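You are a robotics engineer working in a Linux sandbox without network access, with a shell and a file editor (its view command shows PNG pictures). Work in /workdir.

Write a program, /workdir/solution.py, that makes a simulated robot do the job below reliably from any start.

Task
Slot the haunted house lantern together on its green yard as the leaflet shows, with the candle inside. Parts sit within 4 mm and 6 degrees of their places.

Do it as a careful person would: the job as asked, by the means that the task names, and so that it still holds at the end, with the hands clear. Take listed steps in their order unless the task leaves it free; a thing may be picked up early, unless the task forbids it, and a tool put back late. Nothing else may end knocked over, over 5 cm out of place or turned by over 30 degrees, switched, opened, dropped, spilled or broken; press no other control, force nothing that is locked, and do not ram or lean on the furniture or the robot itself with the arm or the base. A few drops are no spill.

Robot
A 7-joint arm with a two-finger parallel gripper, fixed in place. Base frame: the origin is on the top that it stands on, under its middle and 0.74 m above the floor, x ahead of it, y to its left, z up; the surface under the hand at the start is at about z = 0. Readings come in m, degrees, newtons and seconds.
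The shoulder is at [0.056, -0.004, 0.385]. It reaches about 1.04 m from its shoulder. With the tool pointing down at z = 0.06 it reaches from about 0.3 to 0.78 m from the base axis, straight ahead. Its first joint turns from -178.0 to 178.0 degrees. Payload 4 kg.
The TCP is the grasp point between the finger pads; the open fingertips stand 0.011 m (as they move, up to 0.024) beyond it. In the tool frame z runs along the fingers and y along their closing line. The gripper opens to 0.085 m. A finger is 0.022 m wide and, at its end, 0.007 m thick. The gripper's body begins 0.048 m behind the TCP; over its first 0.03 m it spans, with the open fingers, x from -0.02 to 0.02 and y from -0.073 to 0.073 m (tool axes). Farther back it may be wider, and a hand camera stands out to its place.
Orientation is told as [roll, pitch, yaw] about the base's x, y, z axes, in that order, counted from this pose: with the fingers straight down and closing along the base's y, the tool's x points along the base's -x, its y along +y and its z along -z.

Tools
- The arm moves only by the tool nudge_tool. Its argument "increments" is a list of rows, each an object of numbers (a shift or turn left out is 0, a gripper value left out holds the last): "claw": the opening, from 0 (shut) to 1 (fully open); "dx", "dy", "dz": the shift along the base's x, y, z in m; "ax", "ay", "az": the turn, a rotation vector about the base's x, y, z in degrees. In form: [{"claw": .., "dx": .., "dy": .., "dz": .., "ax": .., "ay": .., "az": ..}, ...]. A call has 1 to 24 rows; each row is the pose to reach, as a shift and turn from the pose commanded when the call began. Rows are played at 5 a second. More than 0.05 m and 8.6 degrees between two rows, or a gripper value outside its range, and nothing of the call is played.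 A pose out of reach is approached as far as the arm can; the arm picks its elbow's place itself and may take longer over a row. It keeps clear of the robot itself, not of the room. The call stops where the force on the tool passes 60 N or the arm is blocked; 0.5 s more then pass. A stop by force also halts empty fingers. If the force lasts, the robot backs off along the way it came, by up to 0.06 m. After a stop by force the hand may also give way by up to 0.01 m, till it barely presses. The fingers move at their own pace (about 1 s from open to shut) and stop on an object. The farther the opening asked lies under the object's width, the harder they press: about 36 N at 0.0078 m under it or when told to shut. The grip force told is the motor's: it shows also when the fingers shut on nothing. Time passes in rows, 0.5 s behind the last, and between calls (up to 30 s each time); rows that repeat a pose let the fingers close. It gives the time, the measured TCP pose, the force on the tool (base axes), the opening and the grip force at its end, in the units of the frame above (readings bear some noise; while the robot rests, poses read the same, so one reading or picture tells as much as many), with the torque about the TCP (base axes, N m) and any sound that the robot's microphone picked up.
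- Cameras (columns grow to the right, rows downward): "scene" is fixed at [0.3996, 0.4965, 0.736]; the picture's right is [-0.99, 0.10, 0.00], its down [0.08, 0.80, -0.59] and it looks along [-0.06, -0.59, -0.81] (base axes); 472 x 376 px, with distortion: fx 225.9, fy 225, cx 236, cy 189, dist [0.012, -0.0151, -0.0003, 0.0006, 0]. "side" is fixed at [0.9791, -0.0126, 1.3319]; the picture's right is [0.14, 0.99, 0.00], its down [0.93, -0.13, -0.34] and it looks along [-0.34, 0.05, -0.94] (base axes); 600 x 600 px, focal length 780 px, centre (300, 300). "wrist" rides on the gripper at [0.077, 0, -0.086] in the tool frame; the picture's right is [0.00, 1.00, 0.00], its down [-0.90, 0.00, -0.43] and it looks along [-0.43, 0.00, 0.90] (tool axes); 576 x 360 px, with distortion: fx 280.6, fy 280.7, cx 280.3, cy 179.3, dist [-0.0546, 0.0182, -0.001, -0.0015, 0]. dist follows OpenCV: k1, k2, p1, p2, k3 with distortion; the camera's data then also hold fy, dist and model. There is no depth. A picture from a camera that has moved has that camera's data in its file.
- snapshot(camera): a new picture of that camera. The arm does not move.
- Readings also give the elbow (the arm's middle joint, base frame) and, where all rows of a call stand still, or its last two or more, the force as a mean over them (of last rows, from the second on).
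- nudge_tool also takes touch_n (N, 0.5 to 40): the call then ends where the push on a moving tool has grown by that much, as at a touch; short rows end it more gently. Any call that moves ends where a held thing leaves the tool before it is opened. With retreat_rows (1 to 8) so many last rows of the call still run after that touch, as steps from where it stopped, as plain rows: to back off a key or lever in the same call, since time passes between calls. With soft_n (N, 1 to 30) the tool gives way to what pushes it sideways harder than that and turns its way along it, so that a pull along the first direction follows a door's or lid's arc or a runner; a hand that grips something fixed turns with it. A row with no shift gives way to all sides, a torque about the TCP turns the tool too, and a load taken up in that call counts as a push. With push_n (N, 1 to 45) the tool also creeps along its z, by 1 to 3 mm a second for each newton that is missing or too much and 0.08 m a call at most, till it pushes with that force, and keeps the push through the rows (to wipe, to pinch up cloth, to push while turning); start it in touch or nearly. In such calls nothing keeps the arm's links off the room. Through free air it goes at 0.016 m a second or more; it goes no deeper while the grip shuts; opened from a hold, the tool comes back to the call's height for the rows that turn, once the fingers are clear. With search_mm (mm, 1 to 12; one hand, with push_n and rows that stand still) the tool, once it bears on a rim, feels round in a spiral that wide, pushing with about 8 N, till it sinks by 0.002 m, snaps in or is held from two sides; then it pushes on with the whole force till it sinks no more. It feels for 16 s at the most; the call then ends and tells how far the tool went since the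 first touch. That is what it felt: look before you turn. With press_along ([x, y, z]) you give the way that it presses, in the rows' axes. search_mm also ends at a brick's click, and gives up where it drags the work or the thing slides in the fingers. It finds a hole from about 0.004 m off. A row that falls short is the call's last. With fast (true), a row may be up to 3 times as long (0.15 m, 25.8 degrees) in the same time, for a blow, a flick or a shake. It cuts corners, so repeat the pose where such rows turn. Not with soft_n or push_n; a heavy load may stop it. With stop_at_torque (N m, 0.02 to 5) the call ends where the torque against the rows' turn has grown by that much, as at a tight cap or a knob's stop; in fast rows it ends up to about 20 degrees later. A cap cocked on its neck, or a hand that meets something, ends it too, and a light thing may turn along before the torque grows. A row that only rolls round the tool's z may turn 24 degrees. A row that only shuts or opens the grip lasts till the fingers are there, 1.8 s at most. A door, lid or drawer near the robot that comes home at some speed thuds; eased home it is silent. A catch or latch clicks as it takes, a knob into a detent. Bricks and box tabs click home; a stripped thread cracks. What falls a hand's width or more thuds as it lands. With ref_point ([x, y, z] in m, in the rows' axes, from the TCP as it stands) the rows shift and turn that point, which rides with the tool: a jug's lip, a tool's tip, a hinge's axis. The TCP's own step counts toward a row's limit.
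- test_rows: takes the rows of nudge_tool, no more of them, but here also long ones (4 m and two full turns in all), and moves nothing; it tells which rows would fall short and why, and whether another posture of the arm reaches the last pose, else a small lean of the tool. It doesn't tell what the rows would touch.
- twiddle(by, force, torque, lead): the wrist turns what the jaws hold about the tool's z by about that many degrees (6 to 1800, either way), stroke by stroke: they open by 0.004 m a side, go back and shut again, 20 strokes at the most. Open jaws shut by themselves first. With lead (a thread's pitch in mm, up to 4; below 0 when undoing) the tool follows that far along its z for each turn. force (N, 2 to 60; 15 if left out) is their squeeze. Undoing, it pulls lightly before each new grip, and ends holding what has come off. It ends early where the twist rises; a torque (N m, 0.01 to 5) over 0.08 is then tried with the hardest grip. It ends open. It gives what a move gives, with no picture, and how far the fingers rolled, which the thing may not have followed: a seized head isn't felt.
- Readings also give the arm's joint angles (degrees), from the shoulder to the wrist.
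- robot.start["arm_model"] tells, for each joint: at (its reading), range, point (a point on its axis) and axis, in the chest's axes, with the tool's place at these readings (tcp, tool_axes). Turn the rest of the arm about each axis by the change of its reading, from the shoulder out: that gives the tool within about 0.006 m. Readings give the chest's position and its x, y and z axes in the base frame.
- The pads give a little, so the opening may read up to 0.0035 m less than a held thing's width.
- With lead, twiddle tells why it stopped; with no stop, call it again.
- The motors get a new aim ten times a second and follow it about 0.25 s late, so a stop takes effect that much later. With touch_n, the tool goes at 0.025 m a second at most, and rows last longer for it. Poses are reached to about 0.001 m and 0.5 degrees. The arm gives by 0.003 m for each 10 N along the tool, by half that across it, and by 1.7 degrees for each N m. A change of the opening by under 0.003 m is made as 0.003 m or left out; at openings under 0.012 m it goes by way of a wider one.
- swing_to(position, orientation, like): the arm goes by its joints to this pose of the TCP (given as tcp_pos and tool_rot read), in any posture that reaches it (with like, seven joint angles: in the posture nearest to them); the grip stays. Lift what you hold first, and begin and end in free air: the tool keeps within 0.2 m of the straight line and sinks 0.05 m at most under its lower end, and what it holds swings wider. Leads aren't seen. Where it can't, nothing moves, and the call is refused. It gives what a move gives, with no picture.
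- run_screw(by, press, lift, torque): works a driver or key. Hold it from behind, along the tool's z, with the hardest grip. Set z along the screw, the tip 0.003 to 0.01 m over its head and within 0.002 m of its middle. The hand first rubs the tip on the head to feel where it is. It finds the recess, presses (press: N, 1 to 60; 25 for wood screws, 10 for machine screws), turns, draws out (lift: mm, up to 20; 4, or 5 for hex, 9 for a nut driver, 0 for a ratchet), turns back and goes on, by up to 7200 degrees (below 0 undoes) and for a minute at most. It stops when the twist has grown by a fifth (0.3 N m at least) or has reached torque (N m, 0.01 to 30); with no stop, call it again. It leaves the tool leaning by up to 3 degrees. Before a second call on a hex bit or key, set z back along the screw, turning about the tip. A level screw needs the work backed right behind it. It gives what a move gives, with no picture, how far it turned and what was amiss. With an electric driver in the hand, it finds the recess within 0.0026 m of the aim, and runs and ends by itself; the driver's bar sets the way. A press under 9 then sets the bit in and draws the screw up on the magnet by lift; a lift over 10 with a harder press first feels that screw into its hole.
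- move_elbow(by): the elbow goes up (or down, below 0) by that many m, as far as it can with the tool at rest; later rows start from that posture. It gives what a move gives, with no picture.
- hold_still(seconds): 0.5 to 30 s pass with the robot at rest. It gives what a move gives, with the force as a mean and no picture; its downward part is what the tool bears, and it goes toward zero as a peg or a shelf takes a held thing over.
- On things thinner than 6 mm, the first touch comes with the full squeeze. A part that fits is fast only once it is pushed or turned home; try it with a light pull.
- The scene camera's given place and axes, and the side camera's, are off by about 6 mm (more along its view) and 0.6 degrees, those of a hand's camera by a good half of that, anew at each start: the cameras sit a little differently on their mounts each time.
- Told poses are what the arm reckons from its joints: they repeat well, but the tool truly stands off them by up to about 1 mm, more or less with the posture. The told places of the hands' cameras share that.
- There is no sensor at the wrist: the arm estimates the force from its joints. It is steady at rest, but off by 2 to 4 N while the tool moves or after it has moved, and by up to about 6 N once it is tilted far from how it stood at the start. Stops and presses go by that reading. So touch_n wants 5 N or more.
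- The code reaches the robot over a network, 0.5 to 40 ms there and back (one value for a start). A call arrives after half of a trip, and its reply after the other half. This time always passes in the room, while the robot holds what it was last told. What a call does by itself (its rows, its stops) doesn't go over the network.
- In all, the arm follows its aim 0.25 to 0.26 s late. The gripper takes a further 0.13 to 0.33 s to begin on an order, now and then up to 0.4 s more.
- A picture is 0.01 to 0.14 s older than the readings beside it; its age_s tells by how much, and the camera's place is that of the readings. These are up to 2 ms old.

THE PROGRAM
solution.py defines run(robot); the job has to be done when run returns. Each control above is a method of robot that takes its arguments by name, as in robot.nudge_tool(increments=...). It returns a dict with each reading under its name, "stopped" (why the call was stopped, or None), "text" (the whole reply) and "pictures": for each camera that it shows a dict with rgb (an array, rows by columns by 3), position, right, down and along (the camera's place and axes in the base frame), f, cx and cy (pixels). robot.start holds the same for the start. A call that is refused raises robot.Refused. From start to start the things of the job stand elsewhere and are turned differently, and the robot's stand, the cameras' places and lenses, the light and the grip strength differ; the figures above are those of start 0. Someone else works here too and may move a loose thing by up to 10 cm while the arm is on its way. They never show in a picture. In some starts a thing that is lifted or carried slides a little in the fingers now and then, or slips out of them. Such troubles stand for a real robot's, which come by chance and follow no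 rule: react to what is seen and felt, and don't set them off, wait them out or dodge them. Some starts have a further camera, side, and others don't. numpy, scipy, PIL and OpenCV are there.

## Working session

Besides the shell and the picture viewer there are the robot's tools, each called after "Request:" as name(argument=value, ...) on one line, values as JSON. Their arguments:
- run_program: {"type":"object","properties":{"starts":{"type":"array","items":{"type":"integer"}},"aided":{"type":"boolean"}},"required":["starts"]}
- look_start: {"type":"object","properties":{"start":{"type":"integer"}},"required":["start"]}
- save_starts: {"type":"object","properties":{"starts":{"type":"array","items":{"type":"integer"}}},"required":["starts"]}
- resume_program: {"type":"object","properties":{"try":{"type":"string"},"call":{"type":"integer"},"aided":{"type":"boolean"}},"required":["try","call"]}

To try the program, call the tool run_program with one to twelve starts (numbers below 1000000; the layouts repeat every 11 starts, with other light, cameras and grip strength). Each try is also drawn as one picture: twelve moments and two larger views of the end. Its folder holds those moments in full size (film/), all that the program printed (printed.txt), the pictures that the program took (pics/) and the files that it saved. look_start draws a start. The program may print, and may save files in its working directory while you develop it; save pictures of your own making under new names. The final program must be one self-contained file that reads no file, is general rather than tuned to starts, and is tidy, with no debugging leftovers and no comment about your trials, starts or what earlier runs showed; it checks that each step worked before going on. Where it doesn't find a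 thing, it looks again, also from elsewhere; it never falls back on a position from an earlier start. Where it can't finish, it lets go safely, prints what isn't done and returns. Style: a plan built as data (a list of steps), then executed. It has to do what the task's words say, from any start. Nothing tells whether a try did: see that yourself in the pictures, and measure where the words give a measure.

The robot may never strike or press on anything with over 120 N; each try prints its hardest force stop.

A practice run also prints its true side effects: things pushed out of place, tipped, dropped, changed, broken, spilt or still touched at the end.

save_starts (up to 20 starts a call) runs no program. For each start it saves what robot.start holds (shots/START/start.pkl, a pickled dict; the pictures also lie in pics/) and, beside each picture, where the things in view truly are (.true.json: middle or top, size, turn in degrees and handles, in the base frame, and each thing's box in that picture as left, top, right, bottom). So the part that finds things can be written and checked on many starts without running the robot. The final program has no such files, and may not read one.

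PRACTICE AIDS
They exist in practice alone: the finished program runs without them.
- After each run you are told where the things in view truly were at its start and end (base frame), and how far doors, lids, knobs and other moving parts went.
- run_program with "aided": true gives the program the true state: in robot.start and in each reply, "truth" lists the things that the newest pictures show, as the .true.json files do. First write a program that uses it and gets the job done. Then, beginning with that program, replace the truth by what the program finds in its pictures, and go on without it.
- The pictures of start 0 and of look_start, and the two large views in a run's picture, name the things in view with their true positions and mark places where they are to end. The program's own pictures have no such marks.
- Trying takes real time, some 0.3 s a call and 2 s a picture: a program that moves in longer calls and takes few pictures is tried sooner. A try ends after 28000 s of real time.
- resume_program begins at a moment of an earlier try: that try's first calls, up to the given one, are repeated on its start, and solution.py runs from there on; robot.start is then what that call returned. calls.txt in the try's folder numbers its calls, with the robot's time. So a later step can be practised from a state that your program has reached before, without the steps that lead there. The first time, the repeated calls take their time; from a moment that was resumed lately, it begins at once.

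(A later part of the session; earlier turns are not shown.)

Request:
run_program(starts=[0,2,3,4], aided=true)

```text
start 0: the program ran to its end; ended at 410 s after 227 calls; force stops 0; side effects: none; picture: runs/007_start0/film.png
truly, at the start (base frame, m): lantern yard middle [0.488, 0.067, 0.011], turned 46.0 degrees; round-window wall middle [0.272, -0.036, 0.055], turned 44.0 degrees; narrow wall middle [0.19, -0.115, 0.055], turned 44.0 degrees; narrow wall middle [0.709, 0.315, 0.055], turned 45.0 degrees; door wall middle [0.317, -0.082, 0.055], turned 44.0 degrees; rooftop bat middle [0.361, -0.128, 0.035], turned 44.0 degrees; bare tree middle [0.663, 0.361, 0.069], turned 45.0 degrees; gravestone middle [0.755, 0.269, 0.036], turned 45.0 degrees; gravestone middle [0.278, -0.208, 0.036], turned 44.0 degrees; picket fence middle [0.234, -0.162, 0.034], turned 44.0 degrees; picket fence middle [0.405, -0.174, 0.034], turned 44.0 degrees; battery candle middle [0.702, 0.159, 0.05], turned 45.0 degrees; tower roof middle [0.61, 0.258, 0.06], turned 45.0 degrees; lantern parts board middle [0.3, -0.143, 0.01], turned 44.0 degrees
truly, at the end (base frame, m): lantern yard middle [0.488, 0.067, 0.011], turned 46.0 degrees; round-window wall middle [0.437, 0.116, 0.057], turned 46.0 degrees; narrow wall middle [0.432, 0.058, 0.057], turned -44.0 degrees; narrow wall middle [0.494, 0.123, 0.057], turned -44.0 degrees; door wall middle [0.489, 0.066, 0.057], turned 46.0 degrees; rooftop bat middle [0.464, 0.092, 0.194], turned 46.0 degrees; bare tree middle [0.523, 0.161, 0.071], turned -134.0 degrees; gravestone middle [0.438, -0.008, 0.038], turned 46.0 degrees; gravestone middle [0.387, 0.033, 0.038], turned 46.0 degrees; picket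 fence middle [0.593, 0.063, 0.036], turned 46.0 degrees; picket fence middle [0.496, -0.038, 0.036], turned 46.0 degrees; battery candle middle [0.702, 0.159, 0.05], turned 45.0 degrees; tower roof middle [0.464, 0.092, 0.139], turned 46.0 degrees; lantern parts board middle [0.3, -0.143, 0.01], turned 44.0 degrees; lantern leaflet middle [0.257, 0.297, 0.133], turned 56.0 degrees; lantern fittings board middle [0.689, 0.251, 0.01], turned 45.0 degrees
 nudge 12  t=385 p=[ 234.9 -159.5  112.9] r=[0.2, -20.0, -136.2] F=[-1.3, -2.1, -0.2] w=33.9 q=[-28  39 -12 141  67  27  -5]  
  [211] snapshot wrist
recognise parts board True [ 299.5 -143.7   20.1   43.7] back=0.75 TRUE-est [ 0.8  0.1 -0.1] yaw 0.3 tilt 0 cpu=0.2
  [212] nudge 14 {'touch_n': 9} t=388 p=[ 234.7 -160.2   52.6] r=[0.1, -20.0, -136.4] F=[-0.8, -1.7, 0.1] w=33.9 q=[-22  51  -4 140  94  21 -33]  
  [213] snapshot wrist
recognise parts board True [ 299.8 -143.2   20.1   43.6] back=0.76 TRUE-est [ 0.3  0.1 -0.1] yaw 0.4 tilt 0 cpu=0.2
  [214] nudge 2  t=389 p=[ 234.7 -160.3   52.8] r=[0.1, -20.0, -136.4] F=[-0.8, -1.6, 0.2] w=33.9 q=[-22  51  -4 140  94  21 -33]  
  [215] nudge 1  t=391 p=[ 234.7 -160.3   52.7] r=[0.1, -20.0, -136.4] F=[-0.8, -1.6, 0.2] w=6.0 q=[-22  51  -4 140  94  21 -33]  
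  [216] nudge 5  t=392 p=[ 234.7 -159.8   75.2] r=[0.1, -20.0, -136.4] F=[-0.9, -0.7, -1.7] w=6.0 q=[-23  46  -5 141  82  21 -21]  
  [217] nudge 20  t=397 p=[582.1  57.5 144.3] r=[-0.3, -20.0, -134.2] F=[-0.7, -1.8, -0.5] w=6.0 q=[  0  61 -28  67  34  78  14]  
  [218] nudge 3  t=398 p=[594.5  64.7  87.8] r=[0.0, -20.0, -133.8] F=[-0.3, -2.0, 0.6] w=6.0 q=[  1  67 -28  64  37  76  13]  
  [219] snapshot wrist
recognise yard True [488.2  67.1  22.1  46.1] back=0.71 TRUE-est [-0.2  0.1 -0.1] yaw -0.1 tilt 0 cpu=0.4
held fence shift [ 0.61 -0.77  0.14 -0.38 -0.05  0.41] back=0.65 TRUE-est [0.1 0.6 0.7] yaw -0.6 tilt 0
  [220] nudge 5 {'touch_n': 9} t=400 p=[593.3  64.1  76.1] r=[0.0, -20.1, -134.3] F=[-1.4, -1.2, 0.0] w=6.0 q=[  1  68 -28  64  37  75  12]  
  [221] snapshot wrist
recognise yard True [488.   66.9  22.1  46.1] back=0.75 TRUE-est [ 0.1  0.  -0.1] yaw -0.1 tilt 0 cpu=0.3
held fence shift [ 0.27 -1.03 -0.01 -0.45 -0.01  0.81] back=0.87 TRUE-est [0.3 0.4 0.5] yaw -0.5 tilt 0
  [222] nudge 2  t=402 p=[593.1  64.9  74.8] r=[-0.8, -19.9, -134.6] F=[-2.2, -0.5, 0.1] w=6.0 q=[  1  68 -28  63  36  75  12]  
  [223] nudge 10 {'touch_n': 12} t=404 p=[593.9  64.3  54.2] r=[-0.3, -20.1, -134.6] F=[-1.5, -2.9, 8.7] w=6.0 q=[  1  70 -27  63  37  73  12]  
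  [224] nudge 1  t=406 p=[593.8  64.3  54.1] r=[-0.2, -20.1, -134.5] F=[-1.1, -0.4, 0.0] w=20.1 q=[  1  70 -27  63  37  73  12]  
  [225] nudge 5  t=407 p=[593.3  64.5 110. ] r=[-0.2, -20.1, -134.5] F=[-0.3, -1.2, 0.3] w=20.1 q=[  1  65 -28  64  35  77  13]  
  [226] nudge 11  t=410 p=[463.7  46.3 273.9] r=[0.0, 9.7, -134.7] F=[-1.1, -0.6, -1.1] w=20.1 q=[-34  25 -48 112  19  44  23]  
  [227] snapshot wrist

start 2: the program ran to its end; ended at 422 s after 234 calls; force stops 0; side effects: none; picture: runs/007_start2/film.png
truly, at the start (base frame, m): lantern yard middle [0.41, 0.33, 0.011], turned 90.0 degrees; round-window wall middle [0.334, 0.12, 0.055], turned 89.0 degrees; narrow wall middle [0.331, 0.005, 0.055], turned 89.0 degrees; narrow wall middle [0.383, 0.664, 0.055], turned 83.0 degrees; door wall middle [0.398, 0.118, 0.055], turned 89.0 degrees; rooftop bat middle [0.462, 0.117, 0.035], turned 89.0 degrees; bare tree middle [0.318, 0.672, 0.069], turned 83.0 degrees; gravestone middle [0.448, 0.657, 0.036], turned 83.0 degrees; gravestone middle [0.459, 0.002, 0.036], turned 89.0 degrees; picket fence middle [0.395, 0.003, 0.034], turned 89.0 degrees; picket fence middle [0.526, 0.116, 0.034], turned 89.0 degrees; battery candle middle [0.474, 0.538, 0.05], turned 83.0 degrees; tower roof middle [0.341, 0.558, 0.06], turned 83.0 degrees; lantern leaflet middle [0.083, 0.383, 0.133], turned 104.0 degrees; lantern fittings board middle [0.407, 0.602, 0.01], turned 83.0 degrees
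truly, at the end (base frame, m): lantern yard middle [0.41, 0.33, 0.011], turned 90.0 degrees; round-window wall middle [0.339, 0.33, 0.057], turned 90.0 degrees; narrow wall middle [0.375, 0.285, 0.057], turned -180.0 degrees; narrow wall middle [0.375, 0.375, 0.057], turned 0.0 degrees; door wall middle [0.411, 0.33, 0.057], turned 90.0 degrees; rooftop bat middle [0.375, 0.331, 0.194], turned 90.0 degrees; bare tree middle [0.37, 0.422, 0.071], turned -90.0 degrees; gravestone middle [0.425, 0.242, 0.038], turned 90.0 degrees; gravestone middle [0.36, 0.236, 0.038], turned 90.0 degrees; picket fence middle [0.488, 0.4, 0.036], turned 90.0 degrees; picket fence middle [0.488, 0.26, 0.036], turned 90.0 degrees; battery candle middle [0.375, 0.33, 0.036], turned 79.0 degrees; tower roof middle [0.375, 0.331, 0.139], turned 90.0 degrees; lantern parts board middle [0.429, 0.063, 0.01], turned 89.0 degrees; lantern leaflet middle [0.083, 0.383, 0.133], turned 104.0 degrees; lantern fittings board middle [0.407, 0.602, 0.01], turned 83.0 degrees
 -0.    32.95   0.    -0.   180.  ] turn 0 cpu=0.1
  [217] nudge 12  t=397 p=[394.9   1.7 113.4] r=[0.1, -0.1, -90.9] F=[0.3, -0.2, 1.3] w=33.9 q=[-24  42 -34 127  56  27  34]  
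  [218] snapshot wrist
recognise parts board True [428.1  62.2  20.1  89. ] back=0.83 TRUE-est [ 0.8 -0.9 -0.1] yaw -0.0 tilt 0 cpu=0.2
  [219] nudge 14 {'touch_n': 9} t=401 p=[394.1   2.1  52.5] r=[0.1, -0.1, -90.9] F=[-0.4, -0.3, 0.2] w=33.9 q=[-15  49 -20 128  72  16  18]  
  [220] snapshot wrist
recognise parts board True [428.4  62.3  20.1  88.8] back=0.74 TRUE-est [ 0.7 -0.6 -0.1] yaw 0.2 tilt 0 cpu=0.2
  [221] nudge 2  t=402 p=[394.2   2.   52.7] r=[0.1, -0.1, -90.9] F=[-0.4, -0.3, 0.2] w=33.9 q=[-15  49 -20 128  72  16  18]  
  [222] nudge 1  t=403 p=[394.4   3.1  52.8] r=[0.1, -0.1, -91.4] F=[-0.2, -0.1, 1.0] w=5.9 q=[-14  49 -20 128  72  16  18]  
  [223] nudge 5  t=405 p=[394.8   2.6  76. ] r=[0.1, -0.1, -91.4] F=[0.4, 0.4, -0.5] w=5.9 q=[-19  46 -26 128  66  21  24]  
  [224] nudge 20  t=410 p=[487.6 400.3  87.3] r=[-0.1, 0.0, -89.5] F=[0.4, -1.3, 0.5] w=5.9 q=[ 25  64 -38  74  42  56  20]  
  [225] nudge 1  t=410 p=[487.6 400.1  87.3] r=[-0.2, 0.0, -89.6] F=[0.6, -1.3, 0.8] w=5.9 q=[ 25  64 -38  74  42  56  20]  
  [226] snapshot wrist
recognise yard True [410.4 328.4  22.   90.3] back=0.66 TRUE-est [ 1.6  0.3 -0. ] yaw -0.3 tilt 0 cpu=0.3
held fence shift [ 0.23 -0.08  0.24  0.03 -0.02  0.32] back=0.68 TRUE-est [ 1.3 -0.4  0.2] yaw -0.7 tilt 0
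  [227] nudge 5 {'touch_n': 9} t=412 p=[487.8 399.4  76.7] r=[-0.2, 0.0, -90.1] F=[0.4, 1.0, 0.1] w=5.9 q=[ 24  66 -38  74  43  55  19]  
  [228] snapshot wrist
recognise yard True [410.4 328.4  22.   90.4] back=0.69 TRUE-est [ 1.7  0.4 -0. ] yaw -0.4 tilt 0 cpu=0.3
held fence shift [ 0.41 -0.15  0.45  0.   -0.05  0.42] back=0.74 TRUE-est [ 0.8 -0.1 -0.4] yaw -0.3 tilt 0
  [229] nudge 2  t=414 p=[488.1 399.4  74.3] r=[-0.2, 0.0, -90.1] F=[0.8, -0.3, 1.0] w=5.9 q=[ 24  66 -38  74  43  55  19]  
  [230] nudge 10 {'touch_n': 12} t=416 p=[488.2 399.6  54.3] r=[-0.1, 0.0, -90.1] F=[-1.9, -2.9, 10.5] w=5.9 q=[ 25  68 -37  74  44  53  18]  
  [231] nudge 1  t=418 p=[487.9 399.5  54.3] r=[-0.2, 0.0, -90.1] F=[0.8, -0.1, 1.9] w=19.9 q=[ 25  67 -37  74  44  53  18]  
  [232] nudge 5  t=419 p=[487.4 399.4 109.8] r=[0.3, -0.2, -90.1] F=[-0.4, 0.3, 0.5] w=19.9 q=[ 24  62 -39  74  41  58  20]  
  [233] nudge 10  t=422 p=[407.1 292.3 263.4] r=[0.1, 9.8, -90.0] F=[-0.2, -1.0, 1.0] w=19.9 q=[ -1  36 -55 103  30  50  26]  
  [234] snapshot wrist

start 3: the program ran to its end; ended at 476 s after 268 calls; force stops 0; side effects: none; picture: runs/007_start3/film.png
truly, at the start (base frame, m): lantern yard middle [0.476, -0.033, 0.011], turned 50.0 degrees; round-window wall middle [0.247, -0.106, 0.055], turned 44.0 degrees; narrow wall middle [0.165, -0.186, 0.055], turned 44.0 degrees; narrow wall middle [0.705, 0.237, 0.055], turned 48.0 degrees; door wall middle [0.292, -0.152, 0.055], turned 44.0 degrees; rooftop bat middle [0.337, -0.197, 0.035], turned 44.0 degrees; bare tree middle [0.656, 0.281, 0.069], turned 48.0 degrees; gravestone middle [0.754, 0.194, 0.036], turned 48.0 degrees; gravestone middle [0.254, -0.278, 0.036], turned 44.0 degrees; picket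 fence middle [0.21, -0.232, 0.034], turned 44.0 degrees; picket fence middle [0.381, -0.243, 0.034], turned 44.0 degrees; battery candle middle [0.707, 0.082, 0.05], turned 48.0 degrees; tower roof middle [0.609, 0.175, 0.06], turned 48.0 degrees; lantern leaflet middle [0.276, 0.244, 0.133], turned 36.0 degrees; lantern fittings board middle [0.688, 0.173, 0.01], turned 48.0 degrees
truly, at the end (base frame, m): lantern yard middle [0.477, -0.03, 0.011], turned 50.0 degrees; round-window wall middle [0.422, 0.015, 0.057], turned 51.0 degrees; narrow wall middle [0.421, -0.043, 0.057], turned 141.0 degrees; narrow wall middle [0.479, 0.026, 0.057], turned -39.0 degrees; door wall middle [0.478, -0.031, 0.057], turned 50.0 degrees; rooftop bat middle [0.451, -0.008, 0.194], turned 51.0 degrees; bare tree middle [0.505, 0.066, 0.071], turned -129.0 degrees; gravestone middle [0.432, -0.108, 0.038], turned 50.0 degrees; gravestone middle [0.379, -0.071, 0.038], turned 50.0 degrees; picket fence middle [0.581, -0.026, 0.036], turned 51.0 degrees; picket fence middle [0.492, -0.134, 0.036], turned 50.0 degrees; battery candle middle [0.451, -0.008, 0.036], turned 28.0 degrees; tower roof middle [0.45, -0.008, 0.139], turned 50.0 degrees; lantern parts board middle [0.276, -0.213, 0.01], turned 44.0 degrees; lantern leaflet middle [0.276, 0.244, 0.133], turned 36.0 degrees; lantern fittings board middle [0.688, 0.173, 0.01], turned 48.0 degrees
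 -26 138  63  17  38]  
  [252] snapshot wrist
recognise parts board True [ 275.2 -213.7   20.2   44.2] back=0.81 TRUE-est [ 1.1 -0.  -0.2] yaw -0.2 tilt 0 cpu=0.3
  [253] nudge 14 {'touch_n': 9} t=454 p=[ 209.  -232.9   53.1] r=[-0.2, -0.2, -135.8] F=[-0.6, -0.9, 1.1] w=34.0 q=[-71  48 -19 138 109  15  -6]  
  [254] snapshot wrist
recognise parts board True [ 275.4 -213.5   20.2   44.2] back=0.73 TRUE-est [ 0.8 -0.1 -0.2] yaw -0.2 tilt 0 cpu=0.2
  [255] nudge 2  t=455 p=[ 209.1 -233.1   53.3] r=[-0.2, -0.2, -135.8] F=[-0.6, -0.8, 1.1] w=34.0 q=[-71  48 -19 138 109  15  -6]  
  [256] nudge 1  t=457 p=[ 209.1 -233.1   53.2] r=[-0.2, -0.2, -135.8] F=[-0.5, -0.8, 1.1] w=6.0 q=[-71  48 -19 138 109  15  -6]  
  [257] nudge 5  t=458 p=[ 209.5 -233.4   75.9] r=[-0.1, -0.2, -135.8] F=[-0.4, -0.9, -0.9] w=6.0 q=[-64  42  -9 138  93   6   8]  
  [258] nudge 20  t=463 p=[573.5 -30.9 145.5] r=[0.2, 0.0, -129.5] F=[0.5, -0.7, 0.7] w=6.0 q=[-28  54 -44  90  44  54  20]  
  [259] nudge 3  t=464 p=[581.5 -25.5  89. ] r=[0.0, -0.2, -129.5] F=[0.2, -0.8, -0.6] w=6.0 q=[-25  59 -39  89  47  49  18]  
  [260] snapshot wrist
recognise yard True [476.8 -30.7  22.4  50.4] back=0.80 TRUE-est [ 0.7  0.3 -0.4] yaw -0.4 tilt 0 cpu=0.5
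held fence shift [ 0.47  0.04  0.15  0.13 -0.34 -0.14] back=0.83 TRUE-est [-0.4 -0.1 -0.1] yaw 0.6 tilt 0
  [261] nudge 5 {'touch_n': 9} t=466 p=[580.4 -26.9  77.3] r=[0.2, -0.7, -129.5] F=[0.4, -1.7, 0.6] w=6.0 q=[-25  61 -39  90  49  48  16]  
  [262] snapshot wrist
recognise yard True [476.5 -30.7  22.4  50.4] back=0.81 TRUE-est [ 0.9  0.  -0.4] yaw -0.4 tilt 0 cpu=0.3
held fence shift [ 0.42  0.08  0.11  0.19 -0.3  -0.19] back=0.83 TRUE-est [ 0.2  0.1 -0.4] yaw 0.7 tilt 1
  [263] nudge 2  t=468 p=[580.6 -27.2  75.3] r=[0.2, -0.7, -129.5] F=[0.7, -1.7, 0.5] w=6.0 q=[-25  61 -39  90  49  48  16]  
  [264] nudge 10 {'touch_n': 12} t=470 p=[580.4 -27.   55.2] r=[0.1, -0.5, -129.5] F=[-0.5, -0.9, 2.6] w=6.0 q=[-24  63 -38  90  50  46  16] STOP stopped in row 10: the force on the tool changed by as much as was asked; the commanded pose now lies on the r 
  [265] nudge 1  t=472 p=[580.4 -27.   55.1] r=[0.1, -0.5, -129.4] F=[-0.1, -0.9, 1.7] w=20.0 q=[-24  63 -38  90  50  46  16]  
  [266] nudge 5  t=473 p=[580.7 -26.8 115.1] r=[0.2, -0.5, -129.5] F=[0.1, -0.5, -1.0] w=20.0 q=[-26  57 -41  89  45  52  19]  
  [267] nudge 10  t=476 p=[453.6 -60.6 275.8] r=[0.2, 10.2, -129.4] F=[0.9, 0.9, -0.6] w=20.0 q=[-60  33 -64 110  28  50  35]  
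  [268] snapshot wrist

start 4: the program ran to its end; ended at 464 s after 265 calls; force stops 0; side effects: none; picture: runs/007_start4/film.png
truly, at the start (base frame, m): lantern yard middle [0.362, 0.313, 0.011], turned 86.0 degrees; round-window wall middle [0.296, 0.1, 0.055], turned 91.0 degrees; narrow wall middle [0.299, -0.015, 0.055], turned 91.0 degrees; narrow wall middle [0.383, 0.666, 0.055], turned 91.0 degrees; door wall middle [0.36, 0.101, 0.055], turned 91.0 degrees; rooftop bat middle [0.424, 0.102, 0.035], turned 91.0 degrees; bare tree middle [0.317, 0.665, 0.069], turned 91.0 degrees; gravestone middle [0.448, 0.666, 0.036], turned 91.0 degrees; gravestone middle [0.427, -0.013, 0.036], turned 91.0 degrees; picket fence middle [0.363, -0.014, 0.034], turned 91.0 degrees; picket fence middle [0.488, 0.104, 0.034], turned 91.0 degrees; battery candle middle [0.49, 0.552, 0.05], turned 91.0 degrees; tower roof middle [0.355, 0.555, 0.06], turned 91.0 degrees; lantern parts board middle [0.394, 0.047, 0.01], turned 91.0 degrees
truly, at the end (base frame, m): lantern yard middle [0.362, 0.313, 0.011], turned 86.0 degrees; round-window wall middle [0.291, 0.318, 0.057], turned 86.0 degrees; narrow wall middle [0.324, 0.27, 0.057], turned 176.0 degrees; narrow wall middle [0.33, 0.36, 0.057], turned -3.0 degrees; door wall middle [0.363, 0.313, 0.057], turned 86.0 degrees; rooftop bat middle [0.328, 0.316, 0.194], turned 87.0 degrees; bare tree middle [0.328, 0.407, 0.071], turned -93.0 degrees; gravestone middle [0.371, 0.224, 0.038], turned 87.0 degrees; gravestone middle [0.306, 0.223, 0.038], turned 88.0 degrees; picket fence middle [0.444, 0.378, 0.036], turned 86.0 degrees; picket fence middle [0.435, 0.238, 0.036], turned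 86.0 degrees; battery candle middle [0.327, 0.315, 0.036], turned 93.0 degrees; tower roof middle [0.328, 0.316, 0.139], turned 86.0 degrees; lantern leaflet middle [0.09, 0.364, 0.133], turned 96.0 degrees; lantern parts board middle [0.394, 0.047, 0.01], turned 91.0 degrees; lantern fittings board middle [0.415, 0.607, 0.01], turned 91.0 degrees
 hold [  0.    -0.    32.95   0.    -0.   180.  ] turn 0 cpu=0.0
  [248] nudge 12  t=439 p=[365.1 -16.3 110.1] r=[0.3, 0.0, -87.5] F=[0.3, 1.3, -0.4] w=34.1 q=[-26  40 -30 133  61  22  35]  
  [249] snapshot wrist
recognise parts board True [392.4  47.9  20.   92.5] back=0.93 TRUE-est [-1.  -1.5 -0. ] yaw -1.5 tilt 0 cpu=0.2
  [250] nudge 14 {'touch_n': 9} t=442 p=[361.9 -13.4  50.7] r=[0.2, 0.1, -87.6] F=[-0.8, 0.8, 0.6] w=34.1 q=[-12  48 -13 134  95   9   1]  
  [251] snapshot wrist
recognise parts board True [391.4  48.4  20.   92.5] back=0.87 TRUE-est [-1.5 -2.5 -0. ] yaw -1.5 tilt 0 cpu=0.2
  [252] nudge 2  t=444 p=[362.1 -13.3  50.9] r=[0.2, 0.1, -87.6] F=[-0.7, 0.8, 0.5] w=34.1 q=[-12  48 -13 134  95   9   1]  
  [253] nudge 1  t=445 p=[361.8 -13.3  50.9] r=[0.2, 0.1, -87.6] F=[-0.8, 1.0, 0.9] w=6.0 q=[-12  48 -13 134  96   9   0]  
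  [254] nudge 5  t=447 p=[361.2 -13.5  73.8] r=[0.3, 0.0, -87.6] F=[-1.2, -0.4, -1.1] w=6.0 q=[-16  44 -18 134  77  13  19]  
  [255] nudge 20  t=451 p=[441.  378.7  84.9] r=[0.1, 0.3, -92.2] F=[0.0, 0.9, 1.0] w=6.0 q=[ 25  60 -36  87  43  48  11]  
  [256] nudge 1  t=452 p=[441.  378.4  84.6] r=[0.0, 0.3, -92.2] F=[-0.3, 1.0, 0.9] w=6.0 q=[ 25  60 -36  86  43  48  11]  
  [257] snapshot wrist
recognise yard True [364.1 311.1  21.7  87.7] back=0.73 TRUE-est [1.8 2.1 0.3] yaw -1.7 tilt 0 cpu=0.3
held fence shift [ 0.3   0.16 -0.28  0.16 -0.11  0.96] back=0.84 TRUE-est [-0.6 -0.1  0.5] yaw -0.8 tilt 0
  [258] nudge 5 {'touch_n': 9} t=454 p=[444.5 377.7  74.2] r=[0.2, -0.2, -93.2] F=[0.1, 0.9, 1.8] w=6.0 q=[ 25  61 -35  86  44  48  10]  
  [259] snapshot wrist
recognise yard True [363.9 311.   21.7  87.5] back=0.76 TRUE-est [1.9 2.  0.3] yaw -1.5 tilt 0 cpu=0.3
held fence shift [ 0.47 -0.01 -0.47  0.12 -0.46  1.4 ] back=0.89 TRUE-est [-0.9  0.6  0.1] yaw -1.2 tilt 0
  [260] nudge 2  t=456 p=[444.6 377.9  72.1] r=[0.2, -0.2, -93.7] F=[-0.9, 0.8, 1.5] w=6.0 q=[ 25  61 -35  86  44  47  10]  
  [261] nudge 10 {'touch_n': 12} t=458 p=[444.8 377.8  53.1] r=[0.2, 0.0, -93.8] F=[-2.4, -2.9, 9.2] w=6.0 q=[ 26  63 -34  86  44  45   9]  
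  [262] nudge 1  t=460 p=[444.6 377.6  53. ] r=[0.2, 0.0, -93.7] F=[0.2, -0.3, -1.1] w=20.0 q=[ 26  63 -34  86  44  45   9]  
  [263] nudge 5  t=461 p=[444.8 377.  107.6] r=[0.1, -0.5, -93.8] F=[-0.7, -0.6, 0.2] w=20.0 q=[ 25  58 -36  85  41  51  11]  
  [264] nudge 10  t=464 p=[359.6 273.3 263.1] r=[-0.1, 9.8, -93.9] F=[-0.3, 0.0, -0.8] w=20.0 q=[ -3  30 -55 112  26  44  21]  
  [265] snapshot wrist
```

```bash
cd /workdir; ls -la runs/007_start0; for n in 0 2 3 4; do echo "#### $n"; grep -E "TROUBLE|raises|calibrate|False|search_mm|REFUSED" runs/007_start$n/printed.txt | cut -c1-420; grep -E "^held" runs/007_start$n/printed.txt | cut -c1-150; done
```

```text
total 1420
drwxr-xr-x  4 agent agent    4096 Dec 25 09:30 .
drwxr-xr-x 11 agent agent    4096 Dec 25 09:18 ..
-rw-r--r--  1 agent agent    4935 Jan  1  1970 calls.txt
drwxr-xr-x  2 agent agent    4096 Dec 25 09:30 film
-rw-r--r--  1 agent agent 1330511 Jan  1  1970 film.png
drwxr-xr-x  2 agent agent    4096 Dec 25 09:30 pics
-rw-r--r--  1 agent agent   33465 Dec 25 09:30 printed.txt
-rw-r--r--  1 agent agent   58891 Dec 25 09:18 solution.py
#### 0
calibrate True mount [ 73.53   1.87 -82.29 -20.2  -20.12  88.52] yard [488.2   66.84  22.08   0.     0.    46.11] TRUE-est [-0.   0.3 -0.1] yaw -0.1 tilt 0
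recognise fittings board False [688.5 251.   20.   44.7] back=0.34 TRUE-est [ 0.4 -0.4 -0. ] yaw 0.3 tilt 0 cpu=4.4
fetch raises the board is not where it was
TROUBLE Step(number=2, kind='candle', onto='yard', x=0, y=35, z=0, yaw=0, needs=()) the board is not where it was
held round-window wall shift [-0.53 -0.28 -0.09 -0.06  0.29 -0.09] back=0.96 TRUE-est [-0.1  0.4 -0. ] yaw -0.0 tilt 0
held round-window wall shift [-0.48 -0.23 -0.04 -0.04  0.32 -0.14] back=0.95 TRUE-est [-0.1  0.3  0.1] yaw 0.1 tilt 0
held narrow wall shift [-0.05 -0.71 -0.03  0.   -0.1   0.76] back=0.51 TRUE-est [ 0.3  0.9 -0.2] yaw -0.8 tilt 0
held narrow wall shift [ 1.82 -0.84  0.69 -0.01 -1.02  0.98] back=0.85 TRUE-est [-0.9  1.3 -1.1] yaw -0.5 tilt 0
held narrow wall shift [-1.07 -0.01 -0.49  0.15  0.72 -0.02] back=0.75 TRUE-est [1.1 0.2 0.8] yaw -0.4 tilt 0
held narrow wall shift [-0.43 -0.03 -0.07  0.17  0.43 -0.07] back=0.99 TRUE-est [ 0.8  0.2 -0.1] yaw 0.1 tilt 1
held door wall shift [-0.17 -0.09 -1.41  0.05 -0.1  -0.21] back=0.77 TRUE-est [ 0.4 -0.1  1.5] yaw 0.0 tilt 0
held door wall shift [-0.14 -0.08 -0.64  0.05  0.06 -0.17] back=0.95 TRUE-est [0.4 0.1 0.7] yaw -0.0 tilt 0
held roof shift [-0.11 -0.   -0.64  0.11 -0.16  0.5 ] back=0.82 TRUE-est [ 0.4 -0.9  0.2] yaw 0.3 tilt 0
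held roof shift [-0.11 -0.01 -0.61  0.12 -0.14  0.57] back=0.77 TRUE-est [ 0.  -0.1 -0.1] yaw -0.3 tilt 0
held bat shift [-0.16 -0.21 -1.13 -0.02 -0.69 -0.06] back=0.62 TRUE-est [ 0.3 -0.2  1.4] yaw -0.0 tilt 0
held bat shift [-0.07 -0.23 -1.06 -0.05 -0.72 -0.07] back=0.62 TRUE-est [ 0.7 -0.2  1.2] yaw -0.0 tilt 1
held tree shift [ 1.37 -0.21  2.81  0.01 -0.3   0.01] back=0.40 TRUE-est [-1.2  0.6 -2.4] yaw 0.1 tilt 0
held tree shift [ 1.48 -0.25  3.07 -0.01 -0.34  0.02] back=0.40 TRUE-est [-1.3  0.7 -2.1] yaw -0.0 tilt 1
held gravestone shift [ 0.65  0.25  0.58  0.   -0.24  0.01] back=0.96 TRUE-est [ 0.4  0.1 -0.8] yaw -0.0 tilt 0
held gravestone shift [0.85 0.29 0.34 0.05 0.02 0.04] back=0.98 TRUE-est [ 0.7 -0.4 -0.1] yaw 0.0 tilt 0
held gravestone shift [ 0.58  0.25 -0.25  0.02 -0.22  0.02] back=0.96 TRUE-est [-0.4 -0.  -0.1] yaw 0.1 tilt 0
held gravestone shift [ 0.23  0.29 -0.11  0.08 -0.05  0.06] back=0.96 TRUE-est [-0.5 -0.6  0. ] yaw 0.1 tilt 0
held fence shift [-0.23 -0.42 -0.16 -0.21 -0.02 -0.02] back=0.86 TRUE-est [-0.1 -0.2 -0.4] yaw 0.1 tilt 0
held fence shift [-0.28 -0.48 -0.22 -0.3  -0.01  0.05] back=0.86 TRUE-est [-0.   0.3 -0.2] yaw -0.5 tilt 0
held fence shift [ 0.61 -0.77  0.14 -0.38 -0.05  0.41] back=0.65 TRUE-est [0.1 0.6 0.7] yaw -0.6 tilt 0
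held fence shift [ 0.27 -1.03 -0.01 -0.45 -0.01  0.81] back=0.87 TRUE-est [0.3 0.4 0.5] yaw -0.5 tilt 0
#### 2
calibrate True mount [ 77.29   0.54 -94.99 -20.07 -19.5   87.93] yard [409.79 329.42  21.99  -0.    -0.    90.35] TRUE-est [ 0.6 -0.2  0. ] yaw -0.3 tilt 0
held candle shift [ 0.62 -0.43  1.45  0.04  0.11 -0.  ] back=0.78 TRUE-est [ 0.7  0.2 -1.3] yaw -11.2 tilt 0
held candle shift [ 0.59 -0.43  1.4   0.    0.11 -0.  ] back=0.72 TRUE-est [ 1.  -0.  -1.9] yaw -10.5 tilt 0
held round-window wall shift [-0.22 -0.01 -1.13  0.01 -0.21  0.29] back=0.99 TRUE-est [ 1.1 -0.5  1.2] yaw 0.1 tilt 0
held round-window wall shift [-0.1  -0.15 -0.75 -0.03 -0.19  0.41] back=1.00 TRUE-est [0.7 0.5 1.3] yaw -0.5 tilt 0
held narrow wall shift [ 0.05  0.1   0.29 -0.01 -0.02  0.24] back=0.97 TRUE-est [-0.7 -0.5 -0.6] yaw -0.4 tilt 0
held narrow wall shift [ 0.4   0.06  0.23 -0.04 -0.21  0.32] back=1.00 TRUE-est [-0.3 -0.6 -0.5] yaw -0.4 tilt 0
held narrow wall shift [ 0.55 -0.05 -2.75  0.   -0.64  0.19] back=0.75 TRUE-est [0.3 0.7 3.1] yaw -0.6 tilt 0
held narrow wall shift [-0.08 -0.12 -2.83 -0.03 -0.31  0.25] back=0.74 TRUE-est [0.8 1.1 3.4] yaw -0.7 tilt 1
held door wall shift [-0.35 -0.05 -1.34  0.04 -0.2   0.3 ] back=0.98 TRUE-est [ 0.8 -0.4  1.7] yaw -0.8 tilt 0
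held door wall shift [-0.33 -0.15 -0.67 -0.03 -0.06  0.39] back=0.98 TRUE-est [1.5 0.1 0.8] yaw -0.3 tilt 0
held roof shift [-0.01  0.28 -0.59  0.33 -0.46  1.09] back=0.77 TRUE-est [ 1.6 -0.4 -0.1] yaw -0.4 tilt 0
held roof shift [-0.07  0.24 -0.61  0.35 -0.43  1.25] back=0.75 TRUE-est [1.8 0.1 0.2] yaw -0.5 tilt 0
held bat shift [ 0.09  0.02 -0.6   0.   -0.65  0.14] back=0.62 TRUE-est [ 0.5 -0.3  0.3] yaw -0.3 tilt 0
held bat shift [ 0.1  -0.01 -0.59 -0.01 -0.61  0.22] back=0.62 TRUE-est [ 0.9 -0.5  0.5] yaw -0.5 tilt 1
held tree shift [-1.28 -0.24 -0.31 -0.12  0.99  0.06] back=0.47 TRUE-est [0.3 0.2 0.1] yaw 0.3 tilt 0
held tree shift [-1.17 -0.35 -0.58 -0.18  0.94  0.14] back=0.53 TRUE-est [ 0.2 -0.2  0.3] yaw -0.2 tilt 1
held gravestone shift [ 0.74 -0.    0.8  -0.04 -0.33  0.01] back=0.98 TRUE-est [ 0.2 -0.4 -0.8] yaw 0.1 tilt 0
held gravestone shift [ 1.03  0.03  0.46 -0.03  0.1   0.02] back=0.98 TRUE-est [ 0.3 -0.  -0.6] yaw -0.4 tilt 0
held gravestone shift [ 0.17 -0.   -1.29 -0.06 -1.46  0.02] back=1.00 TRUE-est [ 1.9 -0.9  1.1] yaw 0.6 tilt 0
held gravestone shift [-0.15 -0.06 -2.34 -0.13 -1.87  0.02] back=0.94 TRUE-est [ 1.6 -0.6  2.1] yaw 0.7 tilt 1
held fence shift [-0.26 -0.12  0.58 -0.01  0.14  0.32] back=0.74 TRUE-est [ 0.9 -0.  -0.2] yaw -0.8 tilt 0
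held fence shift [-0.16 -0.17  0.9  -0.05  0.19  0.4 ] back=0.74 TRUE-est [ 0.1  0.1 -0.7] yaw -0.4 tilt 0
held fence shift [ 0.23 -0.08  0.24  0.03 -0.02  0.32] back=0.68 TRUE-est [ 1.3 -0.4  0.2] yaw -0.7 tilt 0
held fence shift [ 0.41 -0.15  0.45  0.   -0.05  0.42] back=0.74 TRUE-est [ 0.8 -0.1 -0.4] yaw -0.3 tilt 0
#### 3
calibrate True mount [ 76.87  -2.38 -83.85 -19.96 -19.63  88.41] yard [475.53 -33.06  22.27  -0.     0.    49.51] TRUE-est [ 0.3 -0.3 -0.3] yaw 0.5 tilt 0
TROUBLE Step(number=10, kind='fence', onto='yard', x=-70, y=-78, z=0, yaw=0, needs=()) the part does not go in
held candle shift [ 0.45 -1.12  1.58  0.15 -0.09  0.  ] back=0.80 TRUE-est [ 0.5  0.2 -1.8] yaw -21.6 tilt 0
held candle shift [ 0.48 -1.14  1.64  0.19 -0.16 -0.  ] back=0.75 TRUE-est [ 0.6 -0.6 -1.5] yaw -21.6 tilt 0
held round-window wall shift [-0.53 -0.2   0.27 -0.28  0.08 -0.34] back=0.95 TRUE-est [-0.  -0.6 -1. ] yaw -0.2 tilt 0
held round-window wall shift [-0.57 -0.12  0.42 -0.27  0.18 -0.44] back=0.91 TRUE-est [-0.  -0.2 -0.4] yaw 0.4 tilt 0
held narrow wall shift [-0.17 -0.    0.19  0.05 -0.02 -0.21] back=0.84 TRUE-est [-0.   0.1  0.1] yaw 0.5 tilt 0
held narrow wall shift [-0.31 -0.03  0.29  0.07 -0.05 -0.32] back=0.93 TRUE-est [ 0.3 -0.  -0.6] yaw 0.3 tilt 0
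held narrow wall shift [ 0.06  0.3   0.34  0.25  0.23 -0.07] back=1.00 TRUE-est [-0.5 -0.5 -0.7] yaw 0.3 tilt 0
held narrow wall shift [-0.06  0.19  0.22  0.22  0.32 -0.11] back=1.00 TRUE-est [ 0.1  0.6 -0.6] yaw 0.3 tilt 0
held door wall shift [-0.16  0.16  0.18  0.17 -0.01 -0.09] back=1.00 TRUE-est [ 0.3  0.  -0.2] yaw 0.5 tilt 0
held door wall shift [-0.04  0.24 -0.23  0.23 -0.16 -0.11] back=0.80 TRUE-est [-0.3 -0.2  0.2] yaw 0.5 tilt 0
held roof shift [-0.01  0.15 -0.12  0.22 -0.34  0.3 ] back=0.83 TRUE-est [0.6 0.1 0.1] yaw 0.1 tilt 0
held roof shift [-0.08  0.15 -0.13  0.24 -0.31  0.33] back=0.84 TRUE-est [0.3 0.2 0.4] yaw 0.6 tilt 0
held bat shift [ 0.09 -0.01 -0.75  0.19 -0.69 -0.08] back=0.62 TRUE-est [ 0.3 -0.1  1.1] yaw -0.1 tilt 0
held bat shift [ 0.22  0.15 -0.67  0.4  -0.79 -0.09] back=0.62 TRUE-est [ 0.5 -0.3  0.9] yaw 0.4 tilt 1
held tree shift [-0.35  0.07  0.35 -0.05  0.6  -0.04] back=0.49 TRUE-est [-0.8 -0.5 -0.8] yaw -0.2 tilt 0
held tree shift [-0.5   0.    0.29 -0.1   0.74 -0.07] back=0.57 TRUE-est [-0.8 -0.3 -0.6] yaw 0.4 tilt 1
held gravestone shift [-0.8   0.02  0.57  0.01 -0.29 -0.03] back=0.94 TRUE-est [-0.  -0.6 -1.1] yaw 0.3 tilt 0
held gravestone shift [-0.98 -0.01  0.73 -0.03 -0.53 -0.03] back=0.94 TRUE-est [ 0.5 -0.1 -0.8] yaw 0.2 tilt 1
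held gravestone shift [ 0.13  0.14  0.12  0.14  0.18 -0.02] back=0.86 TRUE-est [-0.9 -0.2 -0.6] yaw 0.2 tilt 0
held gravestone shift [-0.03  0.11  0.08  0.13  0.07 -0.03] back=0.98 TRUE-est [-0.1  0.  -0.6] yaw -0.3 tilt 1
held fence shift [ 1.83 -0.02  3.58  0.15 -0.96 -0.09] back=0.32 TRUE-est [ 1.7 -0.  -4.4] yaw 0.3 tilt 0
held fence shift [ 2.02  0.01  4.46  0.19 -0.69 -0.11] back=0.32 TRUE-est [ 1.6 -0.1 -4.6] yaw 0.4 tilt 1
held fence shift [ 2.24  0.01  4.39  0.21 -1.79 -0.11] back=0.38 TRUE-est [ 1.4 -0.  -4.8] yaw 0.4 tilt 0
held fence shift [ 2.2   0.02  4.8   0.24 -1.82 -0.09] back=0.48 TRUE-est [ 1.  -0.4 -4.4] yaw 0.4 tilt 0
held fence shift [ 2.07  0.02  4.99  0.26 -2.12 -0.07] back=0.60 TRUE-est [ 1.1  0.1 -5.4] yaw 0.4 tilt 0
held fence shift [ 2.19 -0.    4.87  0.27 -2.57 -0.13] back=0.42 TRUE-est [ 1.3  0.3 -5.2] yaw -0.1 tilt 0
held fence shift [ 2.22  0.03  5.64  0.22 -2.3  -0.16] back=0.65 TRUE-est [ 0.8 -0.3 -5.2] yaw 0.0 tilt 1
held fence shift [ 2.05  0.03  5.11  0.25 -2.42 -0.11] back=0.54 TRUE-est [ 1.1  0.1 -4.7] yaw -0.1 tilt 0
held fence shift [ 2.01  0.08  4.91  0.38 -3.02 -0.07] back=0.59 TRUE-est [ 1.2  0.1 -4.5] yaw -0.1 tilt 1
held fence shift [ 0.47  0.04  0.15  0.13 -0.34 -0.14] back=0.83 TRUE-est [-0.4 -0.1 -0.1] yaw 0.6 tilt 0
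held fence shift [ 0.42  0.08  0.11  0.19 -0.3  -0.19] back=0.83 TRUE-est [ 0.2  0.1 -0.4] yaw 0.7 tilt 1
#### 4
calibrate True mount [ 83.24  -1.96 -91.82 -20.76 -19.74  86.78] yard [362.22 313.76  21.5    0.    -0.    87.62] TRUE-est [-0.8  0.2  0.5] yaw -1.6 tilt 0
TROUBLE Step(number=4, kind='narrow wall', onto='yard', x=-45, y=35, z=0, yaw=90, needs=()) the part does not go in
held candle shift [ 0.65 -0.52  1.32 -0.    0.05  0.  ] back=0.76 TRUE-est [-0.2  0.3 -1.8] yaw 6.5 tilt 0
held candle shift [ 0.65 -0.54  1.39  0.02  0.11  0.  ] back=0.78 TRUE-est [-0.6 -0.1 -1.5] yaw 6.2 tilt 0
held round-window wall shift [-0.73  0.08 -0.6   0.12  0.08  1.4 ] back=1.00 TRUE-est [0.6 0.2 1. ] yaw -1.3 tilt 0
held round-window wall shift [-0.63  0.02 -0.53  0.12  0.05  1.57] back=0.99 TRUE-est [-0.3 -0.3  0.8] yaw -1.0 tilt 0
held narrow wall shift [-0.18 -1.7  -0.35 -0.78  0.25 -0.19] back=0.86 TRUE-est [-0.3  1.6  1.1] yaw 0.7 tilt 0
held narrow wall shift [-0.29 -1.83 -0.02 -0.7   0.02 -0.52] back=0.83 TRUE-est [ 0.4  1.5 -0.2] yaw 0.3 tilt 1
held narrow wall shift [-0.31 -1.71  0.01 -0.6   0.04 -0.66] back=0.83 TRUE-est [0.2 2.1 0.5] yaw 0.3 tilt 1
held narrow wall shift [-0.15 -1.75  0.13 -0.21 -0.35 -1.04] back=0.78 TRUE-est [0.7 1.9 0.2] yaw 1.2 tilt 1
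held narrow wall shift [-0.02 -1.74  0.02 -0.06 -0.31 -1.3 ] back=0.79 TRUE-est [0.7 2.  0.2] yaw 1.4 tilt 1
held narrow wall shift [ 0.18 -1.76 -0.06 -0.3  -0.31 -1.18] back=0.78 TRUE-est [-0.2  1.9  0.2] yaw 0.9 tilt 0
held narrow wall shift [-0.76 -1.85  0.49 -0.23 -0.26 -1.22] back=0.69 TRUE-est [0.7 2.5 0. ] yaw 1.9 tilt 0
held narrow wall shift [-0.66 -1.71  0.24 -0.45 -0.07 -0.92] back=0.80 TRUE-est [0.7 1.8 0.1] yaw 1.1 tilt 0
held narrow wall shift [-0.74 -1.79  0.12 -0.62  0.15 -0.75] back=0.83 TRUE-est [1.1 1.5 0.6] yaw 1.2 tilt 1
held narrow wall shift [-0.22  0.27  0.33 -0.11  0.05  0.32] back=0.85 TRUE-est [-0.  -0.5  0.1] yaw -0.3 tilt 0
held narrow wall shift [-0.23  0.06  0.41 -0.22  0.09  0.46] back=0.89 TRUE-est [ 0.1 -1.2  0.2] yaw 0.0 tilt 1
held door wall shift [-0.32 -0.2  -2.1  -0.09 -0.54  1.33] back=0.97 TRUE-est [0.7 0.1 2.1] yaw -1.3 tilt 0
held door wall shift [-0.61 -0.43 -1.57 -0.19 -0.25  1.61] back=0.97 TRUE-est [-0.1  0.1  1.9] yaw -1.1 tilt 0
held roof shift [ 0.19 -0.09 -0.56 -0.   -0.53  1.92] back=0.81 TRUE-est [0.3 0.5 1.3] yaw -0.7 tilt 0
held roof shift [ 0.17 -0.17 -0.56 -0.01 -0.5   2.29] back=0.82 TRUE-est [0.  0.7 0.4] yaw -1.1 tilt 1
held bat shift [ 0.24  0.69 -1.16 -0.02 -1.05  0.15] back=0.60 TRUE-est [ 0.1 -0.4  1.2] yaw 0.1 tilt 0
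held bat shift [ 0.23  0.67 -1.19 -0.03 -1.07  0.2 ] back=0.60 TRUE-est [-0.2 -0.   1.3] yaw 0.5 tilt 1
held tree shift [-0.46 -0.35 -0.47 -0.13  0.7   0.37] back=0.47 TRUE-est [0.3 0.2 0.6] yaw 0.2 tilt 0
held tree shift [-0.61 -0.32 -0.49 -0.12  0.8   0.67] back=0.47 TRUE-est [0.2 0.2 0.2] yaw -0.1 tilt 1
held gravestone shift [ 0.41 -0.31  0.15 -0.04 -0.19  0.01] back=1.00 TRUE-est [ 0.8  0.9 -0. ] yaw 0.1 tilt 0
held gravestone shift [ 0.36 -0.33  0.31 -0.04 -0.57  0.  ] back=0.83 TRUE-est [ 0.4  1.5 -0.3] yaw 0.6 tilt 0
held gravestone shift [-0.1   0.16 -1.87 -0.1  -2.16 -0.  ] back=1.00 TRUE-est [0.6 0.1 2.3] yaw 0.2 tilt 0
held gravestone shift [ 0.01  0.16 -2.55 -0.12 -3.37  0.01] back=1.00 TRUE-est [0.2 0.1 3.2] yaw 0.6 tilt 2
held fence shift [-0.12  0.29 -0.72  0.14 -0.19  0.77] back=0.73 TRUE-est [0.4 0.1 1.1] yaw -1.1 tilt 0
held fence shift [-0.14 -0.04 -0.58  0.08 -0.07  1.35] back=0.88 TRUE-est [0.4 0.6 0.7] yaw -1.2 tilt 0
held fence shift [ 0.3   0.16 -0.28  0.16 -0.11  0.96] back=0.84 TRUE-est [-0.6 -0.1  0.5] yaw -0.8 tilt 0
held fence shift [ 0.47 -0.01 -0.47  0.12 -0.46  1.4 ] back=0.89 TRUE-est [-0.9  0.6  0.1] yaw -1.2 tilt 0
```

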